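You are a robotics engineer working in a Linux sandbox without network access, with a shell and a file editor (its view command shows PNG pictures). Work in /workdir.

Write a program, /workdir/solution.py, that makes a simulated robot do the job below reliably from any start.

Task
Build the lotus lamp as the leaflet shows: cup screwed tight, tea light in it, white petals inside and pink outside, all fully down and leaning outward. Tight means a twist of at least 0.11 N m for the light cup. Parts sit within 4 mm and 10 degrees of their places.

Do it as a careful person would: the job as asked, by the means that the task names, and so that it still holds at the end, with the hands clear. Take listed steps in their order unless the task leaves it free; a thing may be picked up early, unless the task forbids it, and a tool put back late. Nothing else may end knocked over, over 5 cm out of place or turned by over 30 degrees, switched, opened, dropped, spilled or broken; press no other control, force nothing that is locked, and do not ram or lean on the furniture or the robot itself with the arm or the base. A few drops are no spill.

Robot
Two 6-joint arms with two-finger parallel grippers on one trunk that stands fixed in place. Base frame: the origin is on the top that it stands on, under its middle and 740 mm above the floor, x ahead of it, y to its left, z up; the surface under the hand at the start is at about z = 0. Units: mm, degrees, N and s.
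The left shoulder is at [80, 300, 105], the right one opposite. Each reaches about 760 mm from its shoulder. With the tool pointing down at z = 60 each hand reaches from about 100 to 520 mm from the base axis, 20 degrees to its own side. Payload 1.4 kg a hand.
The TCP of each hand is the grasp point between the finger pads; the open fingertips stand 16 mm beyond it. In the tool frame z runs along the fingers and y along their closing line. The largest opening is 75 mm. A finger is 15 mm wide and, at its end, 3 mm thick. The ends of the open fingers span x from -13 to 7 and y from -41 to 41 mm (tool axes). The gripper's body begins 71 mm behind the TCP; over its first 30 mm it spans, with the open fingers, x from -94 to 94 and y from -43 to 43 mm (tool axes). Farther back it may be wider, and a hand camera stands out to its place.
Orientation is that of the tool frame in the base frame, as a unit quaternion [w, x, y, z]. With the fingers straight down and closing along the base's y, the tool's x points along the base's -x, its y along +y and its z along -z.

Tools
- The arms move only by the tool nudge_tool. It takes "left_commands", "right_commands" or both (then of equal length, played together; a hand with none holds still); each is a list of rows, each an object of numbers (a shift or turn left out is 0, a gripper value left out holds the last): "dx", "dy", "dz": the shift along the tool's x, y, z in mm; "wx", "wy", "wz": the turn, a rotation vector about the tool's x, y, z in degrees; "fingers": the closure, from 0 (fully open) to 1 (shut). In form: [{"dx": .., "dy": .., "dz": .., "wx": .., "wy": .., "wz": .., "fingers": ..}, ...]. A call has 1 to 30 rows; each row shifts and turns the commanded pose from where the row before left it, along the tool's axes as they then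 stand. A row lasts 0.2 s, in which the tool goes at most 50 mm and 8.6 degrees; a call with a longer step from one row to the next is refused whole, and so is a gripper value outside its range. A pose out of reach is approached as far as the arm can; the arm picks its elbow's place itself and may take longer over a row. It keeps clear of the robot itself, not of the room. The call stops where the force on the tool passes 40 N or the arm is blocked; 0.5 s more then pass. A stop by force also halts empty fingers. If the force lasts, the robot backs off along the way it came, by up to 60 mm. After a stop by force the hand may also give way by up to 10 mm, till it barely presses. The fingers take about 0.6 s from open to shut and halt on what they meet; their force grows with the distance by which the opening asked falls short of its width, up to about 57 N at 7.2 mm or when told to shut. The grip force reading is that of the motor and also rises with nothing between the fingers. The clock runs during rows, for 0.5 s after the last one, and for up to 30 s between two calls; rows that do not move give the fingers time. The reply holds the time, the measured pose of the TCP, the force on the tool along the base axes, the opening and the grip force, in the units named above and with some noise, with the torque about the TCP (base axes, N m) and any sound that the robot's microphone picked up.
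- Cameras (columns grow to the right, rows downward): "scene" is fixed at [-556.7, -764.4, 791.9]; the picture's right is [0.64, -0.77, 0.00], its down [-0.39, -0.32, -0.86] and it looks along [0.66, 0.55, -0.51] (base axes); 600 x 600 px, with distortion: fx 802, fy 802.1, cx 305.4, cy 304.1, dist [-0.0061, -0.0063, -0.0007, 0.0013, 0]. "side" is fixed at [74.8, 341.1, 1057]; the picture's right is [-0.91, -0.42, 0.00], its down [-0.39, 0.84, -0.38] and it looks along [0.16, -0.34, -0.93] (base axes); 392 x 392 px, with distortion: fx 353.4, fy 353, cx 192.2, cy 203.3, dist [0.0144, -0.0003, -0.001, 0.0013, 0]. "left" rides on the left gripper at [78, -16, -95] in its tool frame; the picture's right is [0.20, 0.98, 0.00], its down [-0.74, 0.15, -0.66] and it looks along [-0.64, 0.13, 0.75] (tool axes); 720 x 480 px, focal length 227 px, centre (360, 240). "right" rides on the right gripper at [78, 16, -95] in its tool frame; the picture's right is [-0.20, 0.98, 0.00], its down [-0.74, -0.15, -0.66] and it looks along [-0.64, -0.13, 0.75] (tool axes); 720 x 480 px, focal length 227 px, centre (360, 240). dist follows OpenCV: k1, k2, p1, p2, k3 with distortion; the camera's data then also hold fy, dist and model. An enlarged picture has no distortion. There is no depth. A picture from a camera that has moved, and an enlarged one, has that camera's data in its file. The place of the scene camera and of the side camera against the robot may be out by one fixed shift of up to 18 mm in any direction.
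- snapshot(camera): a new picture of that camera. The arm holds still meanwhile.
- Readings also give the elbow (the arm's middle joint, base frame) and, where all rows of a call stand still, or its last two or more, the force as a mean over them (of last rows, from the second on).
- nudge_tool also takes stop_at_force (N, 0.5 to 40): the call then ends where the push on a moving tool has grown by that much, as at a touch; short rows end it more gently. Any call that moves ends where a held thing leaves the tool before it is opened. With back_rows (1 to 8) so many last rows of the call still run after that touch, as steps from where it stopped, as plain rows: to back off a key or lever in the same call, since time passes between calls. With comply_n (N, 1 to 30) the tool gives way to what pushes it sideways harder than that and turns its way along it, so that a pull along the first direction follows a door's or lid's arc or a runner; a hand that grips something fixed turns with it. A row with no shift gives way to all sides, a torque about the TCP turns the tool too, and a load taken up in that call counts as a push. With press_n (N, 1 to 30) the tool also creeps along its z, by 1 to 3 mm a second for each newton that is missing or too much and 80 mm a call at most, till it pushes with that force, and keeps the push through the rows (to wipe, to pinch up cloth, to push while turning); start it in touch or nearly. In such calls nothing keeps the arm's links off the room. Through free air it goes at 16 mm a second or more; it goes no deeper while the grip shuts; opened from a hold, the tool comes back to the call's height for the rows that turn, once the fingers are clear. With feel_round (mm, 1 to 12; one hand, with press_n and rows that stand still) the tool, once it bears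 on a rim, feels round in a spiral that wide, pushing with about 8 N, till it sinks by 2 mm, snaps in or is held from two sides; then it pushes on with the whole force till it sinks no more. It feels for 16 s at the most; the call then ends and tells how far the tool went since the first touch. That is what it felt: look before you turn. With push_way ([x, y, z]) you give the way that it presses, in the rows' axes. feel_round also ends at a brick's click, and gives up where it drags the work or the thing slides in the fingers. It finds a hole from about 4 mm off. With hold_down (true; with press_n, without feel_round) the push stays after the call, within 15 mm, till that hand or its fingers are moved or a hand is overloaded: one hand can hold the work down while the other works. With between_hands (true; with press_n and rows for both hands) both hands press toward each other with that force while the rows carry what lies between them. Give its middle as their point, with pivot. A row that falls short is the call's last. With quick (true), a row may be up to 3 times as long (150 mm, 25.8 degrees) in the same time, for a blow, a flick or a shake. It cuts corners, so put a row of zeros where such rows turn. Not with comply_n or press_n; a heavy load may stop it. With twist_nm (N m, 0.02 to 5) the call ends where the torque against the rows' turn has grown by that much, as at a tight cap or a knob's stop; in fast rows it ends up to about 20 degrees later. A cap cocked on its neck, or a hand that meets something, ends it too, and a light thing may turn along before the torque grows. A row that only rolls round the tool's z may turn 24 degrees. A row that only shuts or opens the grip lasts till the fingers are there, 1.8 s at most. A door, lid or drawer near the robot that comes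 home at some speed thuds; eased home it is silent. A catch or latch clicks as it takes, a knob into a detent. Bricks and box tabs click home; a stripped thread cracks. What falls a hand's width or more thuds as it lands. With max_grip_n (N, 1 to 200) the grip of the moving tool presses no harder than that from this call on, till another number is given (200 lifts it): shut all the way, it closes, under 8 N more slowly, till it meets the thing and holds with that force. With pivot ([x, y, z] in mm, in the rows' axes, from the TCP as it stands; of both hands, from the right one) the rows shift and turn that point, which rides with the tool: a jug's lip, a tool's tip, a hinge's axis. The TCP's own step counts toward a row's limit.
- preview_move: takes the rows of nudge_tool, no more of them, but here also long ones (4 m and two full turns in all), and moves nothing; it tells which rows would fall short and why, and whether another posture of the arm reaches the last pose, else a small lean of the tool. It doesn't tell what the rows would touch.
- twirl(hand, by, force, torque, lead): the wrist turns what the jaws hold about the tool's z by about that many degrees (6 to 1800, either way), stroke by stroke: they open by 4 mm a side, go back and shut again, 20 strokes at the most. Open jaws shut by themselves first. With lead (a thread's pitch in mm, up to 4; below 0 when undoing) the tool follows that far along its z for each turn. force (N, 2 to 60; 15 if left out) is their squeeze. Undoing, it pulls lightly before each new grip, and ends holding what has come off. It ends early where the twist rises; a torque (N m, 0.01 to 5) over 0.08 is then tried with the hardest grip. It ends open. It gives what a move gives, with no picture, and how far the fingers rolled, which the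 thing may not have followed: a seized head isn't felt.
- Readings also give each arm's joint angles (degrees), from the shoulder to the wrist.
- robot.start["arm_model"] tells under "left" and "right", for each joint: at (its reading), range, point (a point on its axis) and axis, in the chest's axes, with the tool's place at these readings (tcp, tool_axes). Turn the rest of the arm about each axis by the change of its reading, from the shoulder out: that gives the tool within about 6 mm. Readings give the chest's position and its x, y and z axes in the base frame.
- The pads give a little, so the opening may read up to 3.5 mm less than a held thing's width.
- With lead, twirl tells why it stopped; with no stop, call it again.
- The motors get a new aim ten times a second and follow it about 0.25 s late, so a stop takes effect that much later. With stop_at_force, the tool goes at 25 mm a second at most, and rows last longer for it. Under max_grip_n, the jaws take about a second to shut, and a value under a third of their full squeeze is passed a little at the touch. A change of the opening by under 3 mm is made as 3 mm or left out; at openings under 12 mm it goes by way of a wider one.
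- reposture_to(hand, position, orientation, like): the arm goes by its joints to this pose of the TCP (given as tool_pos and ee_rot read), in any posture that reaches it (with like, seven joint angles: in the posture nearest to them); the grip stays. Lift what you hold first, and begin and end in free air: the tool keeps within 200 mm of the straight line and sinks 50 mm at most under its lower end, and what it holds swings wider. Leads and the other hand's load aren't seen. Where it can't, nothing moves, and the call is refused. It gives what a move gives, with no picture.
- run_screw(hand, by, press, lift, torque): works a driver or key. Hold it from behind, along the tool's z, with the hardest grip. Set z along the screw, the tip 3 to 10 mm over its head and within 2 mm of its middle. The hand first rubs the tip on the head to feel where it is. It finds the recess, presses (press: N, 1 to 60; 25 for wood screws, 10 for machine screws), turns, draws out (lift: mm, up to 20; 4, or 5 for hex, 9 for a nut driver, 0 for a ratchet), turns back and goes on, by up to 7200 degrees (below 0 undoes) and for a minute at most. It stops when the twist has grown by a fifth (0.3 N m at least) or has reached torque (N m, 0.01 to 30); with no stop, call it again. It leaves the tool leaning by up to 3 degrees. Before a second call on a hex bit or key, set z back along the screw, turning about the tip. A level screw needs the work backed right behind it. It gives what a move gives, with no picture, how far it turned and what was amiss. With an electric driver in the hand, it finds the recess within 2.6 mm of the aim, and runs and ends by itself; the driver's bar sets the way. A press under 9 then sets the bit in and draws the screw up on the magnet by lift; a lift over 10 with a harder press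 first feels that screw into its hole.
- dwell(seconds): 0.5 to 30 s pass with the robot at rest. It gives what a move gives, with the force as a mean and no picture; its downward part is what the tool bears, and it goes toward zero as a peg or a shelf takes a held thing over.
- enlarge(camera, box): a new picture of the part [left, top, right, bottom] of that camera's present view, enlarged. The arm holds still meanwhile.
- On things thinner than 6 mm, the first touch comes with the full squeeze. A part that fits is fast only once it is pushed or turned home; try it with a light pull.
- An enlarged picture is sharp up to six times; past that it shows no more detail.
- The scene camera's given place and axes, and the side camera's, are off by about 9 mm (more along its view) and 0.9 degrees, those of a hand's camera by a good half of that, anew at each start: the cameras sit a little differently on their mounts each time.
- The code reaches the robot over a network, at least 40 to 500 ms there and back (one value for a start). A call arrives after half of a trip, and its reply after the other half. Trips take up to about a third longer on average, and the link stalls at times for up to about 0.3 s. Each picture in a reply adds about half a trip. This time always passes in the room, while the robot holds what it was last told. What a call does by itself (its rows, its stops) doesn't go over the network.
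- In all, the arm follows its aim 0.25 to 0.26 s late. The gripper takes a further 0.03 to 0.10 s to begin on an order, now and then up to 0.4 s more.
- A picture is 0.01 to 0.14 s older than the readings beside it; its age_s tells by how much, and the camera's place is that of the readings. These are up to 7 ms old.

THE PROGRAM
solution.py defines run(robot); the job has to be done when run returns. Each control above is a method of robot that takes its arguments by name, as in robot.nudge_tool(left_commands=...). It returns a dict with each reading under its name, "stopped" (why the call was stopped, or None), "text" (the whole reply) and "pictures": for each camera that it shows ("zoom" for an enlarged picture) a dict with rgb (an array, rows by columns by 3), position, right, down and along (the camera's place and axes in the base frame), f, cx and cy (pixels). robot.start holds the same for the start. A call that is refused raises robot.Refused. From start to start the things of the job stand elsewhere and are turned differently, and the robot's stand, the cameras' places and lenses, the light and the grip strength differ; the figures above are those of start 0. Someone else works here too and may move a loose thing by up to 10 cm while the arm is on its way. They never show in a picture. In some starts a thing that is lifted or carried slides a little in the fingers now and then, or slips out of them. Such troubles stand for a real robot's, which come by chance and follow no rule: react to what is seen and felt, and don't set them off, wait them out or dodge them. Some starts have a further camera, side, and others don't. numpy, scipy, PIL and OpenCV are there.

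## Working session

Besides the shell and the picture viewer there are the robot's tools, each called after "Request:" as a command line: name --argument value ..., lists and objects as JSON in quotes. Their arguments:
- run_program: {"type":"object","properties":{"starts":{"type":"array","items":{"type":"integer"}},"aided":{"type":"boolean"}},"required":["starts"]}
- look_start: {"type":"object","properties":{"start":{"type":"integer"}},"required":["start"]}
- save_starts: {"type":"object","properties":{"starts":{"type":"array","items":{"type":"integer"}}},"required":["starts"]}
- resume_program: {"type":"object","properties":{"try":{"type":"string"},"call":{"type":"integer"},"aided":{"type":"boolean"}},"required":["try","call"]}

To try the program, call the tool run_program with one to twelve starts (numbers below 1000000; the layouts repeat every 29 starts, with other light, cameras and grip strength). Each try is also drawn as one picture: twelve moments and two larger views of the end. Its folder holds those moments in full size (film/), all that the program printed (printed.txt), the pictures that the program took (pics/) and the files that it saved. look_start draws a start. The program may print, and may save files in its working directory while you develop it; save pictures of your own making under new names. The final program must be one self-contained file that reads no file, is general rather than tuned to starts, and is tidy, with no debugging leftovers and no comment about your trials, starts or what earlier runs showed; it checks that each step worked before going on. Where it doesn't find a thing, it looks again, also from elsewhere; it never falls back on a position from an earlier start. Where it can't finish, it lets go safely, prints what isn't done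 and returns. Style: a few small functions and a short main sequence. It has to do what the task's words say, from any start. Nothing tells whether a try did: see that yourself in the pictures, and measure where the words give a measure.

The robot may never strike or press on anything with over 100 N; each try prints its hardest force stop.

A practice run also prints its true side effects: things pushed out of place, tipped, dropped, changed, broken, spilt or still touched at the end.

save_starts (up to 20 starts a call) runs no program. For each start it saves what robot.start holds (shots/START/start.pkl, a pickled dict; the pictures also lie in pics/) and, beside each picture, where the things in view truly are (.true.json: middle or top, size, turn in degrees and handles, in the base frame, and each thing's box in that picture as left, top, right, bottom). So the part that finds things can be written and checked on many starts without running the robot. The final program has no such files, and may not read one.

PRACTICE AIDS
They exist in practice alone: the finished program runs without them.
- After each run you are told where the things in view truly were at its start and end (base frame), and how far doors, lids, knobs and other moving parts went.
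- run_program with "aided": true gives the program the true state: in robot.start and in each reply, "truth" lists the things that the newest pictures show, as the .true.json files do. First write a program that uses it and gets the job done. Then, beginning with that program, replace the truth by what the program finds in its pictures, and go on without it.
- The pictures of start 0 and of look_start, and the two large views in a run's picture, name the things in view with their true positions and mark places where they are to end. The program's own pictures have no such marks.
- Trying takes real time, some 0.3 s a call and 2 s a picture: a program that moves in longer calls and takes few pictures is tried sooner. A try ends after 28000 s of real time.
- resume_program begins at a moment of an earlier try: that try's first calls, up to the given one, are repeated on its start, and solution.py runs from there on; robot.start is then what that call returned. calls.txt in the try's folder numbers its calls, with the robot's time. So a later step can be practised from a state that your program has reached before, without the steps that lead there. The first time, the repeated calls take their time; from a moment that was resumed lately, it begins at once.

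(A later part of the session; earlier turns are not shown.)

```bash
cd /workdir; ls; ls src dev; wc -l src/*.py; cat src/a_geometry.py src/b_parts.py
```

```text
dev
log.txt
pics
runs
shots
solution.py
src
start0
dev:
__pycache__
aid.py
basefit.pkl
basefit.py
cal0.py
calfit.py
ck
col.py
err10.pkl
err19.pkl
err4.pkl
fake.py
g46.npy
g55.npy
hooks.py
kin.py
lab.py
load.py
m0.png
m1.png
m2.png
m3.png
m4.png
mk.py
mont.py
ov.py
petfit.py
plan.png
plan.py
rectify.py
rob.py
sag.pkl
sag.py
sag2.py
sag3.py
study.py
study2.py
survey.py
survey.txt
t1.py
t2.py
t3.py
t4.py
t5.py
t6.py
t7.py
t8.py
t9.py
v.png
v2.png
vis.py

src:
a_geometry.py
b_parts.py
c_arm.py
d_view.py
e_calibrate.py
f_cell.py
g_setup.py
h_grips.py
i_hands.py
j_lamp.py
  105 src/a_geometry.py
   93 src/b_parts.py
  152 src/c_arm.py
  154 src/d_view.py
   80 src/e_calibrate.py
  210 src/f_cell.py
   65 src/g_setup.py
  105 src/h_grips.py
  128 src/i_hands.py
   22 src/j_lamp.py
 1114 total
"""Builds the lotus lamp: cup, tea light, five white petals, five pink petals.

The arms are first calibrated against the lamp's base with their own cameras. Parts are found by
colour and measured by fitting their outlines. A petal is picked where it lies, passed between the
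hands till it is held upright by the edges of its blade, and pushed into its slot.
Units: mm, degrees, N. Poses are 4 x 4 matrices; the table is z = 0.
"""
import functools
import itertools
from dataclasses import dataclass

import cv2
import numpy as np
from scipy import ndimage
from scipy.optimize import least_squares
from scipy.spatial import cKDTree
from scipy.spatial.distance import cdist
from scipy.spatial.transform import Rotation

cv2.setNumThreads(1)
RNG = np.random.default_rng(0)


class Trouble(Exception):
    """A step did not work."""


# ---------------------------------------------------------------- poses

def turn(axis, degrees):
    """Rotation(s) about the axis 'x', 'y' or 'z'."""
    a = np.radians(np.asarray(degrees, float))
    i, j = {'x': (1, 2), 'y': (2, 0), 'z': (0, 1)}[axis]
    T = np.tile(np.eye(4), a.shape + (1, 1))
    T[..., i, i] = T[..., j, j] = np.cos(a)
    T[..., j, i] = np.sin(a)
    T[..., i, j] = -np.sin(a)
    return T


def shift(x=0., y=0., z=0.):
    offset = np.stack(np.broadcast_arrays(x, y, z), -1)
    T = np.tile(np.eye(4), offset.shape[:-1] + (1, 1))
    T[..., :3, 3] = offset
    return T


def motion(x):
    """Pose(s) from a shift and a rotation vector."""
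    x = np.asarray(x, float)
    T = shift(x[..., 0], x[..., 1], x[..., 2])
    T[..., :3, :3] = Rotation.from_rotvec(x[..., 3:], degrees=True).as_matrix()
    return T


def twist(T):
    """Shift and rotation vector of pose(s)."""
    return np.concatenate([T[..., :3, 3], Rotation.from_matrix(T[..., :3, :3]).as_rotvec(degrees=True)], -1)


def apply(T, points):
    """Points (n x 3, or one) moved by pose(s)."""
    points = np.asarray(points, float)
    moved = np.atleast_2d(points) @ np.swapaxes(T[..., :3, :3], -1, -2) + T[..., None, :3, 3]
    return moved[..., 0, :] if points.ndim == 1 else moved


def norm(v):
    return np.linalg.norm(v, axis=-1)


def unit(v):
    return v / np.maximum(norm(v), 1e-9)[..., None]


def apart(A, B):
    """Distance and angle between two poses."""
    d = twist(inv(A) @ B)
    return norm(d[..., :3]), norm(d[..., 3:])


def circle(radius, z=0., count=36):
    a = np.linspace(0, 2 * np.pi, count, endpoint=False)
    return np.stack([radius * np.cos(a), radius * np.sin(a), np.full(count, float(z))], 1)


def grid(*axes):
    return np.stack(np.meshgrid(*axes, indexing='ij'), -1).reshape(-1, len(axes)).astype(float)


def facing(direction):
    """Rotation(s) that point z along the direction(s)."""
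    x, y, z = np.moveaxis(unit(direction), -1, 0)
    return turn('z', np.degrees(np.arctan2(y, x))) @ turn('y', np.degrees(np.arccos(z)))


def between(A, B, step=6., angle=3.):
    """Poses along the straight way from A (left out) to B."""
    change = twist(inv(A) @ B)
    count = int(max(norm(change[:3]) / step, norm(change[3:]) / angle)) + 1
    return A @ motion(np.linspace(0, 1, count + 1)[1:, None] * change)


inv = np.linalg.inv



# ---------------------------------------------------------------- the parts

YELLOW_TOP, GREEN_TOP, STUD_TOP, SLOT_DEPTH = 53., 40.9, 64., 19.


class Part:
    """A part made of convex solids, each given by its colour and its corners."""
    redundancy = 4      # so many neighbouring edge points share their errors

    def __init__(self, name, solids, skin):
        self.name, self.solids, self.skin = name, solids, skin
        self.centre = skin.mean(0)
        self.balls = skin[cKDTree(skin).query(np.unique(np.round(skin / 9) * 9, axis=0))[1]]

    def edges(self, view, pose):
        """For each solid: its colour, points of its outline, and their outward normals in the picture."""
        outlines = []
        for colour, corners in self.solids:
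            pixels = view.project(apply(pose, corners))
            hull = cv2.convexHull(pixels.astype(np.float32), returnPoints=False)[:, 0]
            normals = unit(pixels[np.roll(hull, -1)] - pixels[hull])[:, ::-1] * [1, -1]
            outlines.append((colour, corners[hull], normals, (normals * pixels[hull]).sum(1)))
        for k, (colour, corners, normals, _) in enumerate(outlines):
            sides = np.roll(corners, -1, 0) - corners
            ends = np.cumsum(norm(sides))
            stations = np.arange(1, ends[-1], 2.)
            i = np.searchsorted(ends, stations)
            points = apply(pose, corners[i] + sides[i] * (1 - (ends[i] - stations) / norm(sides[i]))[:, None])
            pixels = view.project(points)
            outside = np.all([((pixels @ n.T - d).max(1) > 1.5) | (j == k) for j, (_, _, n, d) in enumerate(outlines)], 0)
            yield colour, points[outside], normals[i][outside]


def lathed(name, *solids):
    """A round part; each solid is a colour and a list of (radius, height)."""
    skin = [circle(r * share, z, 16) for _, rings in solids for r, z in rings for share in (1, .55)]
    return Part(name, [(colour, np.vstack([circle(r, z) for r, z in rings])) for colour, rings in solids], np.vstack(skin))


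class Petal(Part):
    """A petal. Its frame is at the foot of the tab: z up the tab, y the way the blade leans."""
    KNEE, FOLD, THICK = 24., 16., 5.5
    STATIONS = np.array([0, .2, .38, .52, .68, .86, 1])

    def __init__(self, colour, length, widths, lean, ring, top, phase):
        self.colour, self.length, self.lean = colour, length, lean
        self.slots = turn('z', phase - 90 + 72 * np.arange(5)) @ shift(0, ring, top)
        self.knee = shift(z=self.KNEE) @ turn('x', -lean)
        along, fold = length * self.STATIONS, self.knee @ turn('z', -self.FOLD)
        faces = (-self.THICK / 2, self.THICK / 2)
        half = apply(fold, [(x, y, z) for x, z in [*zip(widths, along), (0, length), (0, 0)] for y in faces])
        tab = np.vstack([grid((-8.3, 8.3), (-2.3, 2.3), [0]), grid((-9, 9), (-3, 3), (1, 25))])
        skin = apply(fold, [(share * np.interp(z, along, widths), y, z) for y in faces
                            for z in np.linspace(0, length, 20) for share in (.1, .4, .7, 1)])
        skin = np.vstack([skin, skin * [-1, 1, 1], grid(np.linspace(-9, 9, 5), (-3, 3), np.linspace(0, 24, 7))])
        super().__init__(colour + ' petal', [('white', tab), (colour, half), (colour, half * [-1, 1, 1])], skin)
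        widest = half[half[:, 0].argmax()]
        self.width, self.waist = 2 * widest[0], widest * [0, 1, 1]


WHITE = Petal('white', 70., (9, 16.9, 22.4, 23.4, 20.2, 11.3, .3), 18., 37.5, YELLOW_TOP, 0)
PINK = Petal('pink', 75.8, (9, 20.1, 26.8, 28., 24.1, 13.4, .3), 42., 60., GREEN_TOP, 36)
CUP = lathed('cup', ('gold', [(22.8, 14), (22.8, 28)]), ('gold', [(12, 0), (12, 14)]))
LIGHT = lathed('tea light', ('white', [(19, 0), (19, 24)]), ('yellow', [(2.5, 24), (5, 32), (.5, 45)]))
DRUM = lathed('yellow tier', ('yellow', [(48.85, GREEN_TOP), (48.85, YELLOW_TOP)]))


class Base:
    """The lamp's base. It is measured by the rims of its yellow top and of its ten slots."""
    centre, redundancy = np.array([0, 0, YELLOW_TOP]), 1
    slots = np.concatenate([WHITE.slots, PINK.slots])
    skin = np.vstack([circle(r, z, int(1.3 * r)) for r, z in (
        (12, 53), (24, 53), (34, 53), (42, 53), (49, 53), (49, 47), (56, 41), (62, 41), (68, 41), (73.6, 41),
        (73.6, 35), (76, 29), (84, 26), (86, 18), (86, 8))] + [circle(3, STUD_TOP, 4)])

    def __init__(self):
        long = grid(np.linspace(-7.5, 7.5, 8), (-3.4, 3.4), [0])
        short = grid((-9.55, 9.55), (-1.8, 0, 1.8), [0])
        rim, inward = np.vstack([long, short]), -np.sign(np.vstack([long * [0, 1, 0], short * [1, 0, 0]]))
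        self.rims = np.vstack([circle(48.85, YELLOW_TOP, 90), *apply(self.slots, rim)])
        self.beyond = np.vstack([circle(49.85, YELLOW_TOP, 90), *apply(self.slots, rim + inward)])

    def edges(self, view, pose):
        points, beyond = apply(pose, self.rims), apply(pose, self.beyond)
        pixels = view.project(points)
        tangents = view.project(points + np.cross(beyond - points, pose[:3, 2])) - pixels
        normals = unit(tangents)[:, ::-1] * [1, -1]
        yield 'light', points, normals * np.sign((normals * (view.project(beyond) - pixels)).sum(1))[:, None]


BASE = Base()
```

```bash
cd /workdir; cat src/c_arm.py src/d_view.py
```

```text
# ---------------------------------------------------------------- the arms

UPPER, FORE, CRANK, WRIST, HAND, OFFSET = 264., 245., 60., 73.9, 166.4, 43.7
LOW = np.array([-148, -88, 2, -88, -88, -118.])
HIGH = np.array([148, 118, 175, 88, 88, 118.])
LEVERS = np.radians([400, 450, 350, 220, 200, 110])
LINKS = (('z', (0, 0, 0)), ('y', (20, 0, 0)), ('y', (0, 0, UPPER)), ('y', (-CRANK, 0, FORE)),
         ('x', (0, 0, WRIST)), ('z', (0, 0, 0)))
FINGER_ROWS = ((13.5, -2, 4.5, 2.3, 3), (7, -8, 4, 2.8, 4), (0, -14, 4, 3.5, 4), (-8, -20, 3, 4.5, 4),
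               (-18, -27, 2, 6.5, 4), (-30, -34, 0, 9, 4), (-44, -48, -4, 13, 4))
LINK_BALLS = {3: [(0, 0, 0, 44), (0, 0, 40, 36), (-66, 0, 74, 42)],
              2: [(-55, 0, z, 40) for z in (20, 70, 120, 170, 210)],
              1: [(0, 0, 264, 55)] + [(0, 0, z, 42) for z in (180, 120, 60)],
              0: [(0, 0, -60, 50), (15, 0, 0, 55)]}
OUTERMOST = [0, 1, 4, 5, 14, 15, 20, 21, 30, 31, 36, 37, 46, 47, 52, 53, 54, 55, 58, 59, 62, 63, 64, 67, 83, 84]
LUMPS = {'finger': slice(0, 64, 2), 'thumb': slice(1, 64, 2), 'palm': slice(64, 84), 'camera': slice(84, 90),
         'wrist': slice(90, 93), 'forearm': slice(93, 98), 'upper arm': slice(98, 102), 'shoulder': slice(102, 104)}


def chain(q):
    """The six link frames and the tool frame, from the shoulder's frame."""
    frames, T = [], np.eye(4)
    for k, (axis, offset) in enumerate(LINKS):
        T = T @ shift(*offset) @ turn(axis, q[..., k])
        frames.append(T)
    return frames + [T @ shift(OFFSET, 0, HAND)]


def unchain(T):
    """Joint angles for tool pose(s), and by how much they are within reach."""
    x, z = T[..., :3, 0], T[..., :3, 2]
    w = T[..., :3, 3] - HAND * z - OFFSET * x
    swing = np.arctan2(w[..., 1], w[..., 0])
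    c, s = np.cos(swing), np.sin(swing)
    (x_out, x_left), (z_out, z_left) = [(c * v[..., 0] + s * v[..., 1], c * v[..., 1] - s * v[..., 0]) for v in (x, z)]
    yaw = np.arcsin(np.clip(-z_left, -1, 1))
    pitch = np.arctan2(z_out, z[..., 2]) % (2 * np.pi)
    out, up = norm(w[..., :2]) - 20 - WRIST * np.sin(pitch), w[..., 2] - WRIST * np.cos(pitch)
    fore, span = np.hypot(FORE, CRANK), np.hypot(out, up)
    bend = np.arccos(np.clip((span ** 2 - UPPER ** 2 - fore ** 2) / (2 * UPPER * fore), -1, 1))
    lift = np.arctan2(out, up) - np.arctan2(fore * np.sin(bend), UPPER + fore * np.cos(bend))
    elbow = bend + np.arctan2(CRANK, FORE)
    roll = np.arctan2(x_left * np.cos(yaw) + (x_out * np.sin(pitch) + x[..., 2] * np.cos(pitch)) * np.sin(yaw),
                      x_out * np.cos(pitch) - x[..., 2] * np.sin(pitch))
    q = np.degrees(np.stack([swing, lift, elbow, pitch - lift - elbow, yaw, roll], -1))
    return q, np.minimum(UPPER + fore - span, norm(w[..., :2]) - 50) / 2


def sag(q):
    """How far each joint gives way under the arm's weight, by its softness and its play."""
    lift, fore, pitch = np.moveaxis(np.radians(np.cumsum(q[..., 1:4], -1)), -1, 0)
    yaw = np.radians(q[..., 4])
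    wrist = (1.2 + .67 * np.cos(yaw)) * np.sin(pitch) - .09 * np.cos(pitch)
    elbow = wrist + 5.13 * np.sin(fore) - 1.44 * np.cos(fore)
    torques = np.stack([0 * yaw, elbow + 7.97 * np.sin(lift), elbow, wrist, .67 * np.cos(pitch) * np.sin(yaw), 0 * yaw], -1)
    return torques * [0, .045, .07, .22, .3, 0] + np.tanh(torques / .1) * [0, .15, 0, .13, .15, 0]


@functools.cache
def shut_gripper(side):
    balls = [(x, s * r, z, r) for z, x0, x1, r, n in FINGER_ROWS for x in np.linspace(x0, x1, n) for s in (-1, 1)]
    balls += [(x, s * 19, -62, 14) for x in np.linspace(-84, -4, 5) for s in (-1, 1)]
    balls += [(x, y, -75, 14) for x in (-80, -56, -32, -8) for y in (-33, -11, 11, 33)]
    balls += [(-44, 0, z, 32) for z in (-105, -135, -165)] + [(-76, 0, -98, 20), (85, -17 * side, -104, 22)]
    balls += [(x, -side * (x + 20) / 6, -115, 8) for x in (-5, 10, 25, 40, 55)]
    return np.array(balls, float)


def gripper_balls(side, width):
    """Centres (in the tool frame) and radii of balls that fill the gripper at these opening(s)."""
    balls = shut_gripper(side)
    jaws = np.sign(balls[:, :3]) * [0, .5, 0] * (np.arange(len(balls)) < 64)[:, None]
    return balls[:, :3] + np.multiply.outer(width, jaws), balls[:, 3]


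class Arm:
    """An arm with its camera. Joint angles q are as read; `errors` tells how the real arm differs:
    six joint offsets, the camera's place on the hand, and the shoulder's place on the table."""
    DOUBT = np.array([.5, .5, .6, 3, 2, 2.5, 3, 3, 8, .3, .3, .3, 12, 6, 3, .5, .5, .1])

    def __init__(self, name, start):
        self.name, self.side = name, 1 if name == 'left' else -1
        self.shoulder = shift(60, 300 * self.side, 105)
        self.lens = (shift(78, -16.2 * self.side, -95) @ turn('z', -90 - 11.7 * self.side)
                     @ turn('x', 41.05) @ turn('z', 180))
        self.rest = np.array([45. * self.side, -25, 105, 60, 0, 0])
        self.errors = np.zeros(len(self.DOUBT))
        self.table_tone = table_tone(start['pictures'][name]['rgb'])
        self.load = self.grip = self.hold = None    # the part in the hand, how it is held, its pose in the tool frame
        self.read(start)
        self.aim, self.trim = self.reading, np.zeros(6)
        self.padding = np.minimum(.03 * norm(self.balls(self.rest, 0)[0] - self.tool(self.rest)[:3, 3]), 8)

    def read(self, reply):
        self.reading = shift(*reply[self.name + '_tool_pos'])
        self.reading[:3, :3] = Rotation.from_quat(np.roll(reply[self.name + '_ee_rot'], -1)).as_matrix()
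        self.q = unchain(inv(self.shoulder) @ self.reading)[0]
        self.width, self.force = reply[self.name + '_width'], np.array(reply[self.name + '_contact_force'])

    def goal(self):
        """The joint angles that the arm was last sent to."""
        return unchain(inv(self.shoulder) @ self.aim)[0] - self.trim

    def frames(self, q, errors=None):
        errors = self.errors if errors is None else errors
        mount = self.shoulder @ motion(errors[12:])
        return [mount @ frame for frame in chain(q + errors[:6] + sag(q + errors[:6]))]

    def tool(self, q=None):
        return self.frames(self.q if q is None else q)[-1]

    def eye(self, errors=None):
        """The camera's pose in the tool frame."""
        return self.lens @ motion((self.errors if errors is None else errors)[6:12])

    def camera(self, q, errors=None):
        return self.frames(q, errors)[-1] @ self.eye(errors)

    def solve(self, T):
        """Joint angles for true tool pose(s), and their distance from the arm's limits."""
        q, spare = unchain(inv(self.shoulder @ motion(self.errors[12:])) @ T)
        q = q - sag(q - sag(q)) - self.errors[:6]
        return q, np.minimum(spare, np.minimum(q - LOW, HIGH - q).min(-1))

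    def balls(self, q, width=None):
        """Centres and radii of balls that fill the arm, in the order of LUMPS."""
        frames = self.frames(q)
        centres, radii = gripper_balls(self.side, self.width if width is None else width)
        links = [(frames[link], np.array(balls, float)) for link, balls in LINK_BALLS.items()]
        return (np.concatenate([apply(frames[-1], centres)] + [apply(T, balls[:, :3]) for T, balls in links], -2),
                np.concatenate([radii] + [balls[:, 3] for _, balls in links]))

    def guard(self, q, width):
        """The gap between the hand and the rest of the robot, as the robot itself reckons it from its readings."""
        frames = [self.shoulder @ frame for frame in chain(q)]
        centres, radii = gripper_balls(self.side, width)
        centres, radii = apply(frames[-1], centres[..., OUTERMOST, :]), radii[OUTERMOST]
        gaps = [norm(np.maximum(abs(centres - middle) - half, 0)) - radii
                for middle, half in (((60, 300 * self.side, 0), (42, 104, 70)), ((0, 0, 0), (52, 52, 75)))]
        gaps += [norm(centres - apply(frames[link], ball[:3])[..., None, :]) - radii - ball[3]
                 for link in (1, 0) for ball in LINK_BALLS[link]]
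        return np.min(gaps, (0, -1))

    def body(self):
        """Balls that fill the arm as it stands, with its load."""
        centres, radii = self.balls(self.q)
        if not self.load:
            return centres, radii
        load = apply(self.tool() @ self.hold, self.load.balls)
        return np.vstack([centres, load]), np.r_[radii, np.full(len(load), 2.)]


# ---------------------------------------------------------------- pictures

OTHER, TABLE, ROSE, PALE, GREY, YELLOW, GREEN, WOOD, HIDDEN = range(9)
LOOKS = {'white': {PALE: 1, GREY: .7}, 'pink': {ROSE: 1}, 'yellow': {YELLOW: 1, WOOD: .7},
         'gold': {YELLOW: 1, WOOD: 1, GREEN: 1, PALE: .7, GREY: .7, OTHER: .7}}


def tones(rgb):
    """Redness, blueness and lightness of each pixel."""
    r, g, b = cv2.split(np.log(cv2.GaussianBlur(rgb.astype(np.float32), (0, 0), .9) + 4))
    return np.dstack([r - g, b - g, g])


def table_tone(rgb):
    """The tone of the table, the bluest large surface; all colours are judged against it."""
    pixels = tones(rgb)[::4, ::4].reshape(-1, 3)
    pixels = pixels[pixels[:, 2] > 3.7]
    blue = pixels[:, 1] - pixels[:, 0]
    tone = np.median(pixels[(blue > np.percentile(blue, 82)) & (blue < np.percentile(blue, 92))], 0)
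    for _ in range(4):
        tone = np.median(pixels[norm(pixels[:, :2] - tone[:2]) < .1], 0)
    return tone


def label(red, blue, light):
    plain = (abs(red - .22) < .15) & (abs(blue + .2) < .17)
    table = (abs(red) < .16) & (abs(blue) < .13) & (blue - red > -.13) | (abs(red + .15) < .15) & (abs(blue - .12) < .12)
    rules = {TABLE: table, ROSE: (red > .42) & (blue > -.2) & (blue < .35 * red), PALE: plain & (light > .1),
             GREY: plain, YELLOW: (blue < -.95) & (red > .2), GREEN: (red < -.05) & (blue < -.3),
             WOOD: (blue < -.37) & (red > .1)}
    return np.select(list(rules.values()), list(rules), OTHER).astype(np.uint8)


class View:
    """A hand camera's picture, with each pixel labelled by its colour."""

    def __init__(self, arm, picture):
        self.arm, self.focal = arm, picture['f']
        self.slack = .01    # by how much the camera's place may be out
        self.centre = np.array([picture['cx'], picture['cy']]) - .5
        reading = arm.reading.copy()
        axes = np.array([picture[axis] for axis in ('right', 'down', 'along')]).T
        reading[:3, :3] = Rotation.from_matrix(axes @ arm.lens[:3, :3].T).as_matrix()
        self.q = unchain(inv(arm.shoulder) @ reading)[0]
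        self.place(arm.camera(self.q))
        red, blue, light = cv2.split(tones(picture['rgb']) - arm.table_tone)
        self.labels, self.light = label(red, blue, light), np.exp(light / 2).astype(np.float16)

    def place(self, pose):
        self.pose, self.inverse = pose, inv(pose)

    def project(self, points):
        seen = apply(self.inverse, points)
        return self.focal * seen[..., :2] / np.maximum(seen[..., 2:], 1) + self.centre

    def scale(self, points):
        """Pixels to the millimetre at these points."""
        return self.focal / np.maximum(apply(self.inverse, points)[..., 2], 1)

    def pick(self, image, pixels, outside):
        x, y = np.moveaxis(np.rint(np.clip(pixels, -1, 1e4)).astype(np.int32), -1, 0)
        height, width = image.shape
        inside = (x >= 0) & (y >= 0) & (x < width) & (y < height)
        return np.where(inside, image[np.clip(y, 0, height - 1), np.clip(x, 0, width - 1)], outside)

    def colours(self, points):
        return self.pick(self.labels, self.project(points), HIDDEN)

    def hide(self, centres, radii):
        """Marks the convex hull of these balls as hidden."""
        front = apply(self.inverse, centres)[:, 2] > radii + 5
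        rings = facing(centres[front] - self.pose[:3, 3])[:, None] @ np.c_[circle(1, count=10), np.zeros(10)][..., None]
        points = centres[front, None] + rings[..., :3, 0] * radii[front, None, None]
        if len(points):
            pixels = np.clip(self.project(points.reshape(-1, 3)), -8000, 8000).astype(np.int32)
            cv2.fillConvexPoly(self.labels, cv2.convexHull(pixels), HIDDEN)

    def field(self, colour, pixels):
        """How much these pixels look like the inside of a solid of that colour; nan where it can't be told."""
        labels = self.pick(self.labels, pixels, HIDDEN)
        if colour == 'light':
            covered = np.isin(labels, (HIDDEN, ROSE, PALE, GREY, TABLE))
            return np.where(covered, np.nan, 2 * self.pick(self.light, pixels, 0).astype(float))
        return likeness(colour)[labels]

    def match(self, colour, points, normals, reach):
        """How far along their normals (mm) these edge points lie from the edges seen, and how clear these are."""
        scale = self.scale(points)
        spacing = np.maximum(reach * scale / 10, .5)
        offsets = spacing[:, None] * np.arange(-13, 14)
        beside = normals[:, None, ::-1] * [1, -1] * np.array([-1, 0, 1])[:, None, None, None]
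        values = self.field(colour, self.project(points)[:, None] + offsets[..., None] * normals[:, None] + beside).mean(0)
        drop = sum(w * (values[:, 3 - k:24 - k] - values[:, 3 + k:24 + k]) for k, w in ((1, .5), (2, .3), (3, .2)))
        visible = np.isfinite(drop[:, 10])
        drop, offsets = np.nan_to_num(drop), offsets[:, 3:24]
        best = (drop * (1 - .004 * np.arange(-10, 11) ** 2)).argmax(1)[:, None]
        weights = np.maximum(drop, 0) ** 2 * (abs(np.arange(21) - best) <= 3) + 1e-9
        clear = np.take_along_axis(drop, best, 1)[:, 0] > (.12 if colour == 'light' else .35)
        return (weights * offsets).sum(1) / weights.sum(1) / scale, clear & visible, visible


def likeness(colour):
    return np.array([LOOKS[colour].get(kind, 0) for kind in range(HIDDEN)] + [np.nan])


@dataclass
class Fit:
    pose: np.ndarray
    share: float    # of the visible outline that lies on edges in the pictures
    count: int      # of the edge points that do
    spread: np.ndarray  # covariance of a shift and a turn about the shape's centre
    shifts: np.ndarray  # of the shape in each view, within its slack


def edge_equations(shape, pose, view, reach):
    """For each edge found: how a small motion of the shape moves it, how far it is off, and its noise."""
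    equations, visible = [], 0
    for colour, points, normals in shape.edges(view, pose):
        miss, found, seen = view.match(colour, points, normals, reach)
        rays = apply(view.inverse, points)
        push = np.c_[normals, -(normals * rays[:, :2]).sum(1) / rays[:, 2]] @ view.pose[:3, :3].T
        lever = np.radians(np.cross(points - apply(pose, shape.centre), push))
        equations.append(np.c_[push, lever, miss, np.hypot(.2, .5 / view.scale(points))][found])
        visible += seen.sum()
    return np.vstack(equations), visible


def fit(shape, pose, views, doubt=(6, 6, 6, 8, 8, 8), reaches=(6, 4, 3, 2, 1.2, 1)):
    """The pose near `pose` that lays the shape's edges on the pictures. `doubt` tells how far off it may be
    (standard deviations, or a covariance), and each view's slack how far off its camera may be."""
    doubt = np.asarray(doubt, float)
    prior = np.diag(1 / np.repeat([1., 1.] + [view.slack for view in views], 3) ** 2)
    prior[:6, :6] = inv(doubt if doubt.ndim == 2 else np.diag(doubt ** 2))
    total = np.zeros(len(prior))
    for reach in reaches:
        blocks, visible = [], 0
        for k, view in enumerate(views):
            rows, seen = edge_equations(shape, shift(*total[6 + 3 * k:9 + 3 * k]) @ pose, view, reach)
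            blocks.append(np.c_[rows[:, :6], np.kron(np.eye(len(views))[k], rows[:, :3]), rows[:, 6:]])
            visible += seen
        rows = np.vstack(blocks)
        slopes, miss, noise = rows[:, :-2], rows[:, -2], np.maximum(rows[:, -1], (reach - 1) / 4)
        step = np.zeros(len(prior))
        for tolerance in (4, 2, 1.5, 1.5):
            weights = 1 / (noise ** 2 + ((miss - slopes @ step) / tolerance) ** 2) / shape.redundancy
            normal = (slopes.T * weights) @ slopes + prior
            step = np.linalg.solve(normal, (slopes.T * weights) @ miss - prior @ total)
        total += step
        pivot = shift(*apply(pose, shape.centre))
        pose = pivot @ motion(step[:6]) @ inv(pivot) @ pose
    count = int((abs(miss - slopes @ step) < 2 * noise).sum())
    return Fit(pose, count / max(visible, 1), count, inv(normal)[:6, :6], total[6:].reshape(-1, 3))
```

```bash
cd /workdir; cat src/f_cell.py src/g_setup.py
```

```text
# ---------------------------------------------------------------- moving and looking

def joint_line(start, end, step):
    count = int(norm((end - start) * LEVERS) / step) + 1
    return np.linspace(start, end, count + 1)[1:]


def ball_gaps(centres, radii, others, other_radii):
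    """For each ball, the gap to the nearest of the others."""
    gaps = np.full(centres.shape[:-1], 99.)
    reach = radii[:, None] + 30
    near = ((centres > (others - other_radii[:, None]).min(0) - reach)
            & (centres < (others + other_radii[:, None]).max(0) + reach)).all(-1)
    gaps[near] = (cdist(centres[near], others) - other_radii).min(1)
    return np.where(near, gaps - radii, 99.)


def in_sight(eyes, points, centres, radii, beyond=0.):
    """For each eye and point: whether the line through them misses the balls, up to so far beyond the point."""
    rays, offsets = points - eyes[:, None], centres - eyes[:, None]
    along = unit(rays) @ offsets.transpose(0, 2, 1)
    hit = (offsets ** 2).sum(-1)[:, None] - along ** 2 < radii ** 2
    return ~(hit & (along > 0) & (along < norm(rays)[..., None] + beyond)).any(-1)


class Cell:
    """The robot in its room. It moves the arms clear of all that is known to be there."""
    MAST = np.vstack([circle(45, 20), circle(45, 60), *[circle(30, z, 12) for z in range(80, 500, 20)]])
    ACROSS = np.arange(-900, 901, 10.)

    def __init__(self, robot):
        self.robot = robot
        self.arms = [Arm(name, robot.start) for name in ('left', 'right')]
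        self.floor, self.wall = 100., np.full(len(self.ACROSS), 520.)
        self.obstacles = {}
        self.put('mast', self.MAST)

    def other(self, arm):
        return self.arms[arm is self.arms[0]]

    def put(self, key, points):
        """Enters an obstacle; with None, takes it out."""
        self.obstacles.pop(key, None)
        if points is not None:
            self.obstacles[key] = points
        self.tree = cKDTree(np.vstack(list(self.obstacles.values())))

    def room_gaps(self, points):
        """Distances from the table, the things on it and the leaflet that leans back behind them."""
        x, y, z = np.moveaxis(points, -1, 0)
        gaps = np.minimum(z - self.floor, .9 * (np.interp(y, self.ACROSS, self.wall) + .45 * z - x))
        low = (z < 220) | (x < 120)
        gaps[low] = np.minimum(gaps[low], self.tree.query(points[low], distance_upper_bound=80)[0])
        return gaps

    def clearance(self, arm, q, width=None, laden=True, alone=False):
        """The least gap of the arm and its load at these joint angles; more room is left far from the fingertips."""
        centres, radii = arm.balls(q, width)
        radii = radii + arm.padding
        own = norm(centres[..., 64:90:2, None, :] - centres[..., None, 98:, :]) - radii[64:90:2, None] - radii[98:]
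        centres, radii = centres[..., :101, :], radii[:101]
        if laden and arm.load:
            centres = np.concatenate([centres, apply(arm.tool(q) @ arm.hold, arm.load.balls)], -2)
            radii = np.r_[radii, np.full(len(arm.load.balls), 2.)]
        gaps = self.room_gaps(centres) - radii
        if not alone:
            gaps = np.minimum(gaps, ball_gaps(centres, radii, *self.other(arm).body()))
        wrist = apply(turn('z', -q[..., 0]) @ chain(q)[4], np.zeros(3))[..., 0]
        guard = arm.guard(q, arm.width if width is None else width)
        return np.minimum.reduce([gaps.min(-1), own.min((-1, -2)) + 15, 3 * (guard - 3), wrist - 40])

    def command(self, mover, tool, **arguments):
        reply = dict(getattr(self.robot, tool)(**arguments))
        if 'out of reach' in reply['text']:
            reply['stopped'] = reply['stopped'] or 'out of reach'
        for arm in self.arms:
            arm.read(reply)
            if reply['stopped'] and arm is mover or max(apart(arm.aim, arm.reading) / np.array([20, 5])) > 1:
                arm.aim, arm.trim = arm.reading, np.zeros(6)
        return reply

    def follow(self, arm, path, **options):
        """Drives through these joint angles, a row each. Tells why it stopped, or None."""
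        for poses in np.array_split(arm.shoulder @ chain(np.array(path) + arm.trim)[-1], (len(path) + 29) // 30):
            steps = twist(inv(np.concatenate([[arm.aim], poses[:-1]])) @ poses)
            arm.aim = poses[-1]
            stopped = self.rows(arm, [dict(zip(('dx', 'dy', 'dz', 'wx', 'wy', 'wz'), step)) for step in steps.tolist()], **options)
            if stopped:
                return stopped
        return None

    def rows(self, arm, rows, **options):
        return self.command(arm, 'nudge_tool', **{arm.name + '_commands': rows}, **options)['stopped']

    def open_to(self, arm, width):
        self.rows(arm, [{'fingers': float(np.clip(1 - width / 75, 0, 1))}])

    def shut(self, arm, force):
        self.rows(arm, [{'fingers': 1.}], max_grip_n=force)

    def slide(self, arm, pose, step=20., **options):
        """Moves the tool straight to a true pose."""
        path, spare = arm.solve(between(arm.tool(arm.goal()), pose, step, min(step, 7)))
        if spare.min() < -2:
            raise Trouble('the straight way leaves the reach of the arm')
        return self.follow(arm, path, **options)

    def settle(self, arm, point, tolerance=.4):
        """Makes up for the joints' friction, till this point of the tool is where it was sent."""
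        goal = arm.goal()
        for attempt in range(5):
            miss = norm(apply(arm.tool(), point) - apply(arm.tool(goal), point))
            if miss < tolerance or attempt == 4:
                break
            arm.trim = np.clip(arm.trim + goal - arm.q, -1.5, 1.5)
            self.follow(arm, [goal])
        if miss > 2.5:
            raise Trouble('the %s hand does not get to its place' % arm.name)

    def route(self, arm, goal):
        """Joint angles to pass on a free way to the goal."""
        ends = np.array([arm.q, goal])
        tight = np.minimum(self.clearance(arm, ends), 12) - 1.5

        def free(start, end):
            path = joint_line(start, end, 10)
            wanted = np.minimum((tight + .1 * norm((path[:, None] - ends) * LEVERS)).min(1), 12)
            return all((self.clearance(arm, path[i::4]) > wanted[i::4]).all() for i in range(min(4, len(path))))

        if free(*ends):
            return [goal]
        trees = [[[end]] for end in ends]
        for attempt in range(500):
            spread = np.array([10, 12, 12, 15, 15, 20]) * (.5 + attempt / 50) ** .5
            share = RNG.choice([0, .5, 1])
            via = np.clip(ends[0] + share * (ends[1] - ends[0]) + [0, -12, 0, 0, 0, 0] + spread * RNG.normal(size=6), LOW + 3, HIGH - 3)
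            if self.clearance(arm, via) < 12 or via[2] < 22 or not 10 < via[1:4].sum() < 270:
                continue
            ways = [next((way + [via] for way in [tree[0], *sorted(tree[1:], key=lambda w: norm((w[-1] - via) * LEVERS))[:2]]
                          if free(way[-1], via)), None) for tree in trees]
            if all(ways):
                return ways[0][1:] + ways[1][-2::-1]
            for tree, way in zip(trees, ways):
                tree += [way] if way else []
        raise Trouble('no free way for the %s arm' % arm.name)

    def travel(self, arm, goal, opening=None):
        """Goes to these joint angles by a free way, with the fingers so far open."""
        if opening is not None and opening < arm.width - 1:
            self.open_to(arm, opening)
        arm.trim = np.zeros(6)
        path, start = [], arm.goal()
        for end in self.route(arm, goal):
            shares = np.linspace(0, 1, 101)
            poses = chain(start + shares[:, None] * (end - start))[-1]
            distance, angle = apart(poses[:-1], poses[1:])
            effort = np.r_[0, np.cumsum(np.maximum(distance / 45, angle / 8))]
            shares = np.interp(np.linspace(0, effort[-1], int(effort[-1]) + 2)[1:], effort, shares)
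            path += [*(start + shares[:, None] * (end - start)), end]
            start = end
        stopped = self.follow(arm, path[:-1])
        if stopped or norm((arm.q - goal) * LEVERS) > 25:
            raise Trouble('the %s arm was held up: %s' % (arm.name, stopped))
        if opening is not None and opening > arm.width + 1:
            self.open_to(arm, opening)

    def park(self, arm):
        if abs(arm.q - arm.rest).max() > 3:
            self.travel(arm, arm.rest)

    def look(self, arm, target=None, radius=None):
        """A picture from the arm's camera, enlarged around the target if there is one."""
        if target is None:
            picture = self.robot.snapshot(camera=arm.name)['pictures'][arm.name]
        else:
            x, y, z = apply(inv(arm.camera(arm.q)), target)
            half = np.clip(227 * radius * norm([x, y, z]) / z ** 2, 40, 240) * np.array([1.5, 1])
            middle = np.clip(227 * np.array([x, y]) / z + (360, 240), half, (720, 480) - half)
            box = [int(edge) for edge in (*(middle - half), *(middle + half))]
            picture = self.robot.enlarge(camera=arm.name, box=box)['pictures']['zoom']
        view = View(arm, picture)
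        for body in self.arms:
            centres, radii = body.balls(body.q)
            for name, lump in LUMPS.items():
                if body is not arm or name != 'camera':
                    view.hide(centres[lump], radii[lump] * 1.15 + .7)
        return view

    def viewpoints(self, arm, target, near, far, elevation=30., count=4000):
        """Free joint angles from which the camera looks at the target, and the directions it is seen from."""
        ways = unit(RNG.normal(size=(count, 3)) + [0, 0, .7])
        ways = ways[ways[:, 2] > np.sin(np.radians(elevation))]
        roll, down, aside, distance = RNG.uniform((0, -28, -27, near), (360, -14, 27, far), (len(ways), 4)).T
        cameras = shift(*(target + ways * distance[:, None]).T) @ facing(-ways) @ turn('z', roll) @ turn('y', aside) @ turn('x', down)
        q, spare = arm.solve(cameras @ inv(arm.eye()))
        q, ways, eyes = [values[spare > 4][:300] for values in (q, ways, cameras[:, :3, 3])]
        centres, radii = arm.balls(q)
        good = in_sight(eyes, target[None], centres[:, 93:], radii[93:] + 25)[:, 0] & (self.clearance(arm, q) > 14)
        return q[good], ways[good]

    def visible(self, arm, eyes, points):
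        """Which of the points the arm's camera sees from each of these places."""
        near = [apply(body.tool() @ body.hold, body.load.skin) for body in self.arms if body.load]
        near = np.vstack(near + [self.tree.data[self.tree.query_ball_point(points.mean(0), 130)]])
        near = near[(cdist(near, points).min(1) > 7) & (near[:, 2] > points[:, 2].min())]
        near = np.unique(np.round(near / 6) * 6, axis=0)
        centres, radii = self.other(arm).balls(self.other(arm).q)
        return in_sight(eyes, points, near, 4.5) & in_sight(eyes, points, centres, radii * 1.15 + 1, 1e3)


def telling_views(cell, arm, target, count):
    """Viewpoints on the base that together tell most about the arm's errors, in a short order."""
    q, _ = cell.viewpoints(arm, target, 150, max(300, norm(target - arm.shoulder[:3, 3]) - 250), 38, 12000)
    q = q[cell.visible(arm, arm.camera(q)[:, :3, 3], target + circle(40, count=6)).mean(1) > .8]
    if not len(q):
        raise Trouble('the %s arm cannot see the base' % arm.name)
    top = shift(*target)
    seen = inv(arm.camera(q)) @ top
    slopes = np.stack([twist(inv(top) @ arm.camera(q, arm.errors + change) @ seen) for change in np.diag(Arm.DOUBT)], -1)
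    slopes /= np.array([.4, .4, .5, .2, .2, .15])[:, None] * np.maximum(norm(seen[:, :3, 3]) / 200, 1)[:, None, None]
    gains, known, chosen = slopes.transpose(0, 2, 1) @ slopes, np.eye(len(Arm.DOUBT)), []
    for _ in range(count):
        best = np.linalg.slogdet(known + gains)[1].argmax()
        known, chosen = known + gains[best], chosen + [q[best]]
        gains[best] = 0
    return short_order(arm.q, chosen)


def short_order(start, stops):
    stops, ordered = list(stops), [start]
    while stops:
        ordered.append(stops.pop(np.argmin([abs(stop - ordered[-1]).max() for stop in stops])))
    return ordered[1:]


def search_base(cell, arm):
    """Looks over the table till the base is in view."""
    middle = np.array([400., 80, 50])
    for attempt in range(8):
        q, ways = cell.viewpoints(arm, middle + attempt * RNG.normal(0, 20, 3) * [1, 2, 0], 280, 420, 35)
        cell.travel(arm, q[(norm((q - arm.q) * LEVERS) - 500 * ways[:, 2]).argmin()])
        view = cell.look(arm)
        place = base_place(view, middle, 300)
        if place is not None and place[0, 3] < 560:
            return place
    raise Trouble('the base is not to be seen')


def calibrate(cell):
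    """Learns both arms' errors from many looks at the base, and returns the base's pose."""
    sightings, base = [], None
    for arm, count in zip(cell.arms * 3, (2, 7, 6, 1, 3, 3)):
        cell.park(cell.other(arm))
        base = search_base(cell, arm) if base is None else base
        for q in telling_views(cell, arm, apply(base, BASE.centre), count):
            cell.travel(arm, q)
            for radius, within in ((105, 45), (230, 140)):
                view = cell.look(arm, apply(base, BASE.centre), radius)
                found = sight_base(view, base, within)
                if found:
                    sightings.append(Sighting.of(view, found))
                    base = shift(*found.pose[:2, 3]) @ turn('z', twist(found.pose)[5])
                    break
        if min(sum(s.arm is arm for s in sightings) for arm in cell.arms) < 6 or count > 3:
            continue
        cost, errors, base, misfits = adjust(cell.arms, sightings)
        if misfits.max() > 8:
            cost, errors, base, misfits = min((adjust(cell.arms, sightings, k) for k in range(1, len(sightings))), key=lambda r: r[0])
        if misfits.max() <= 8:
            cell.arms[0].errors, cell.arms[1].errors = errors
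            return base
        sightings.pop(misfits.argmax())
    raise Trouble('the arms could not be calibrated')
```

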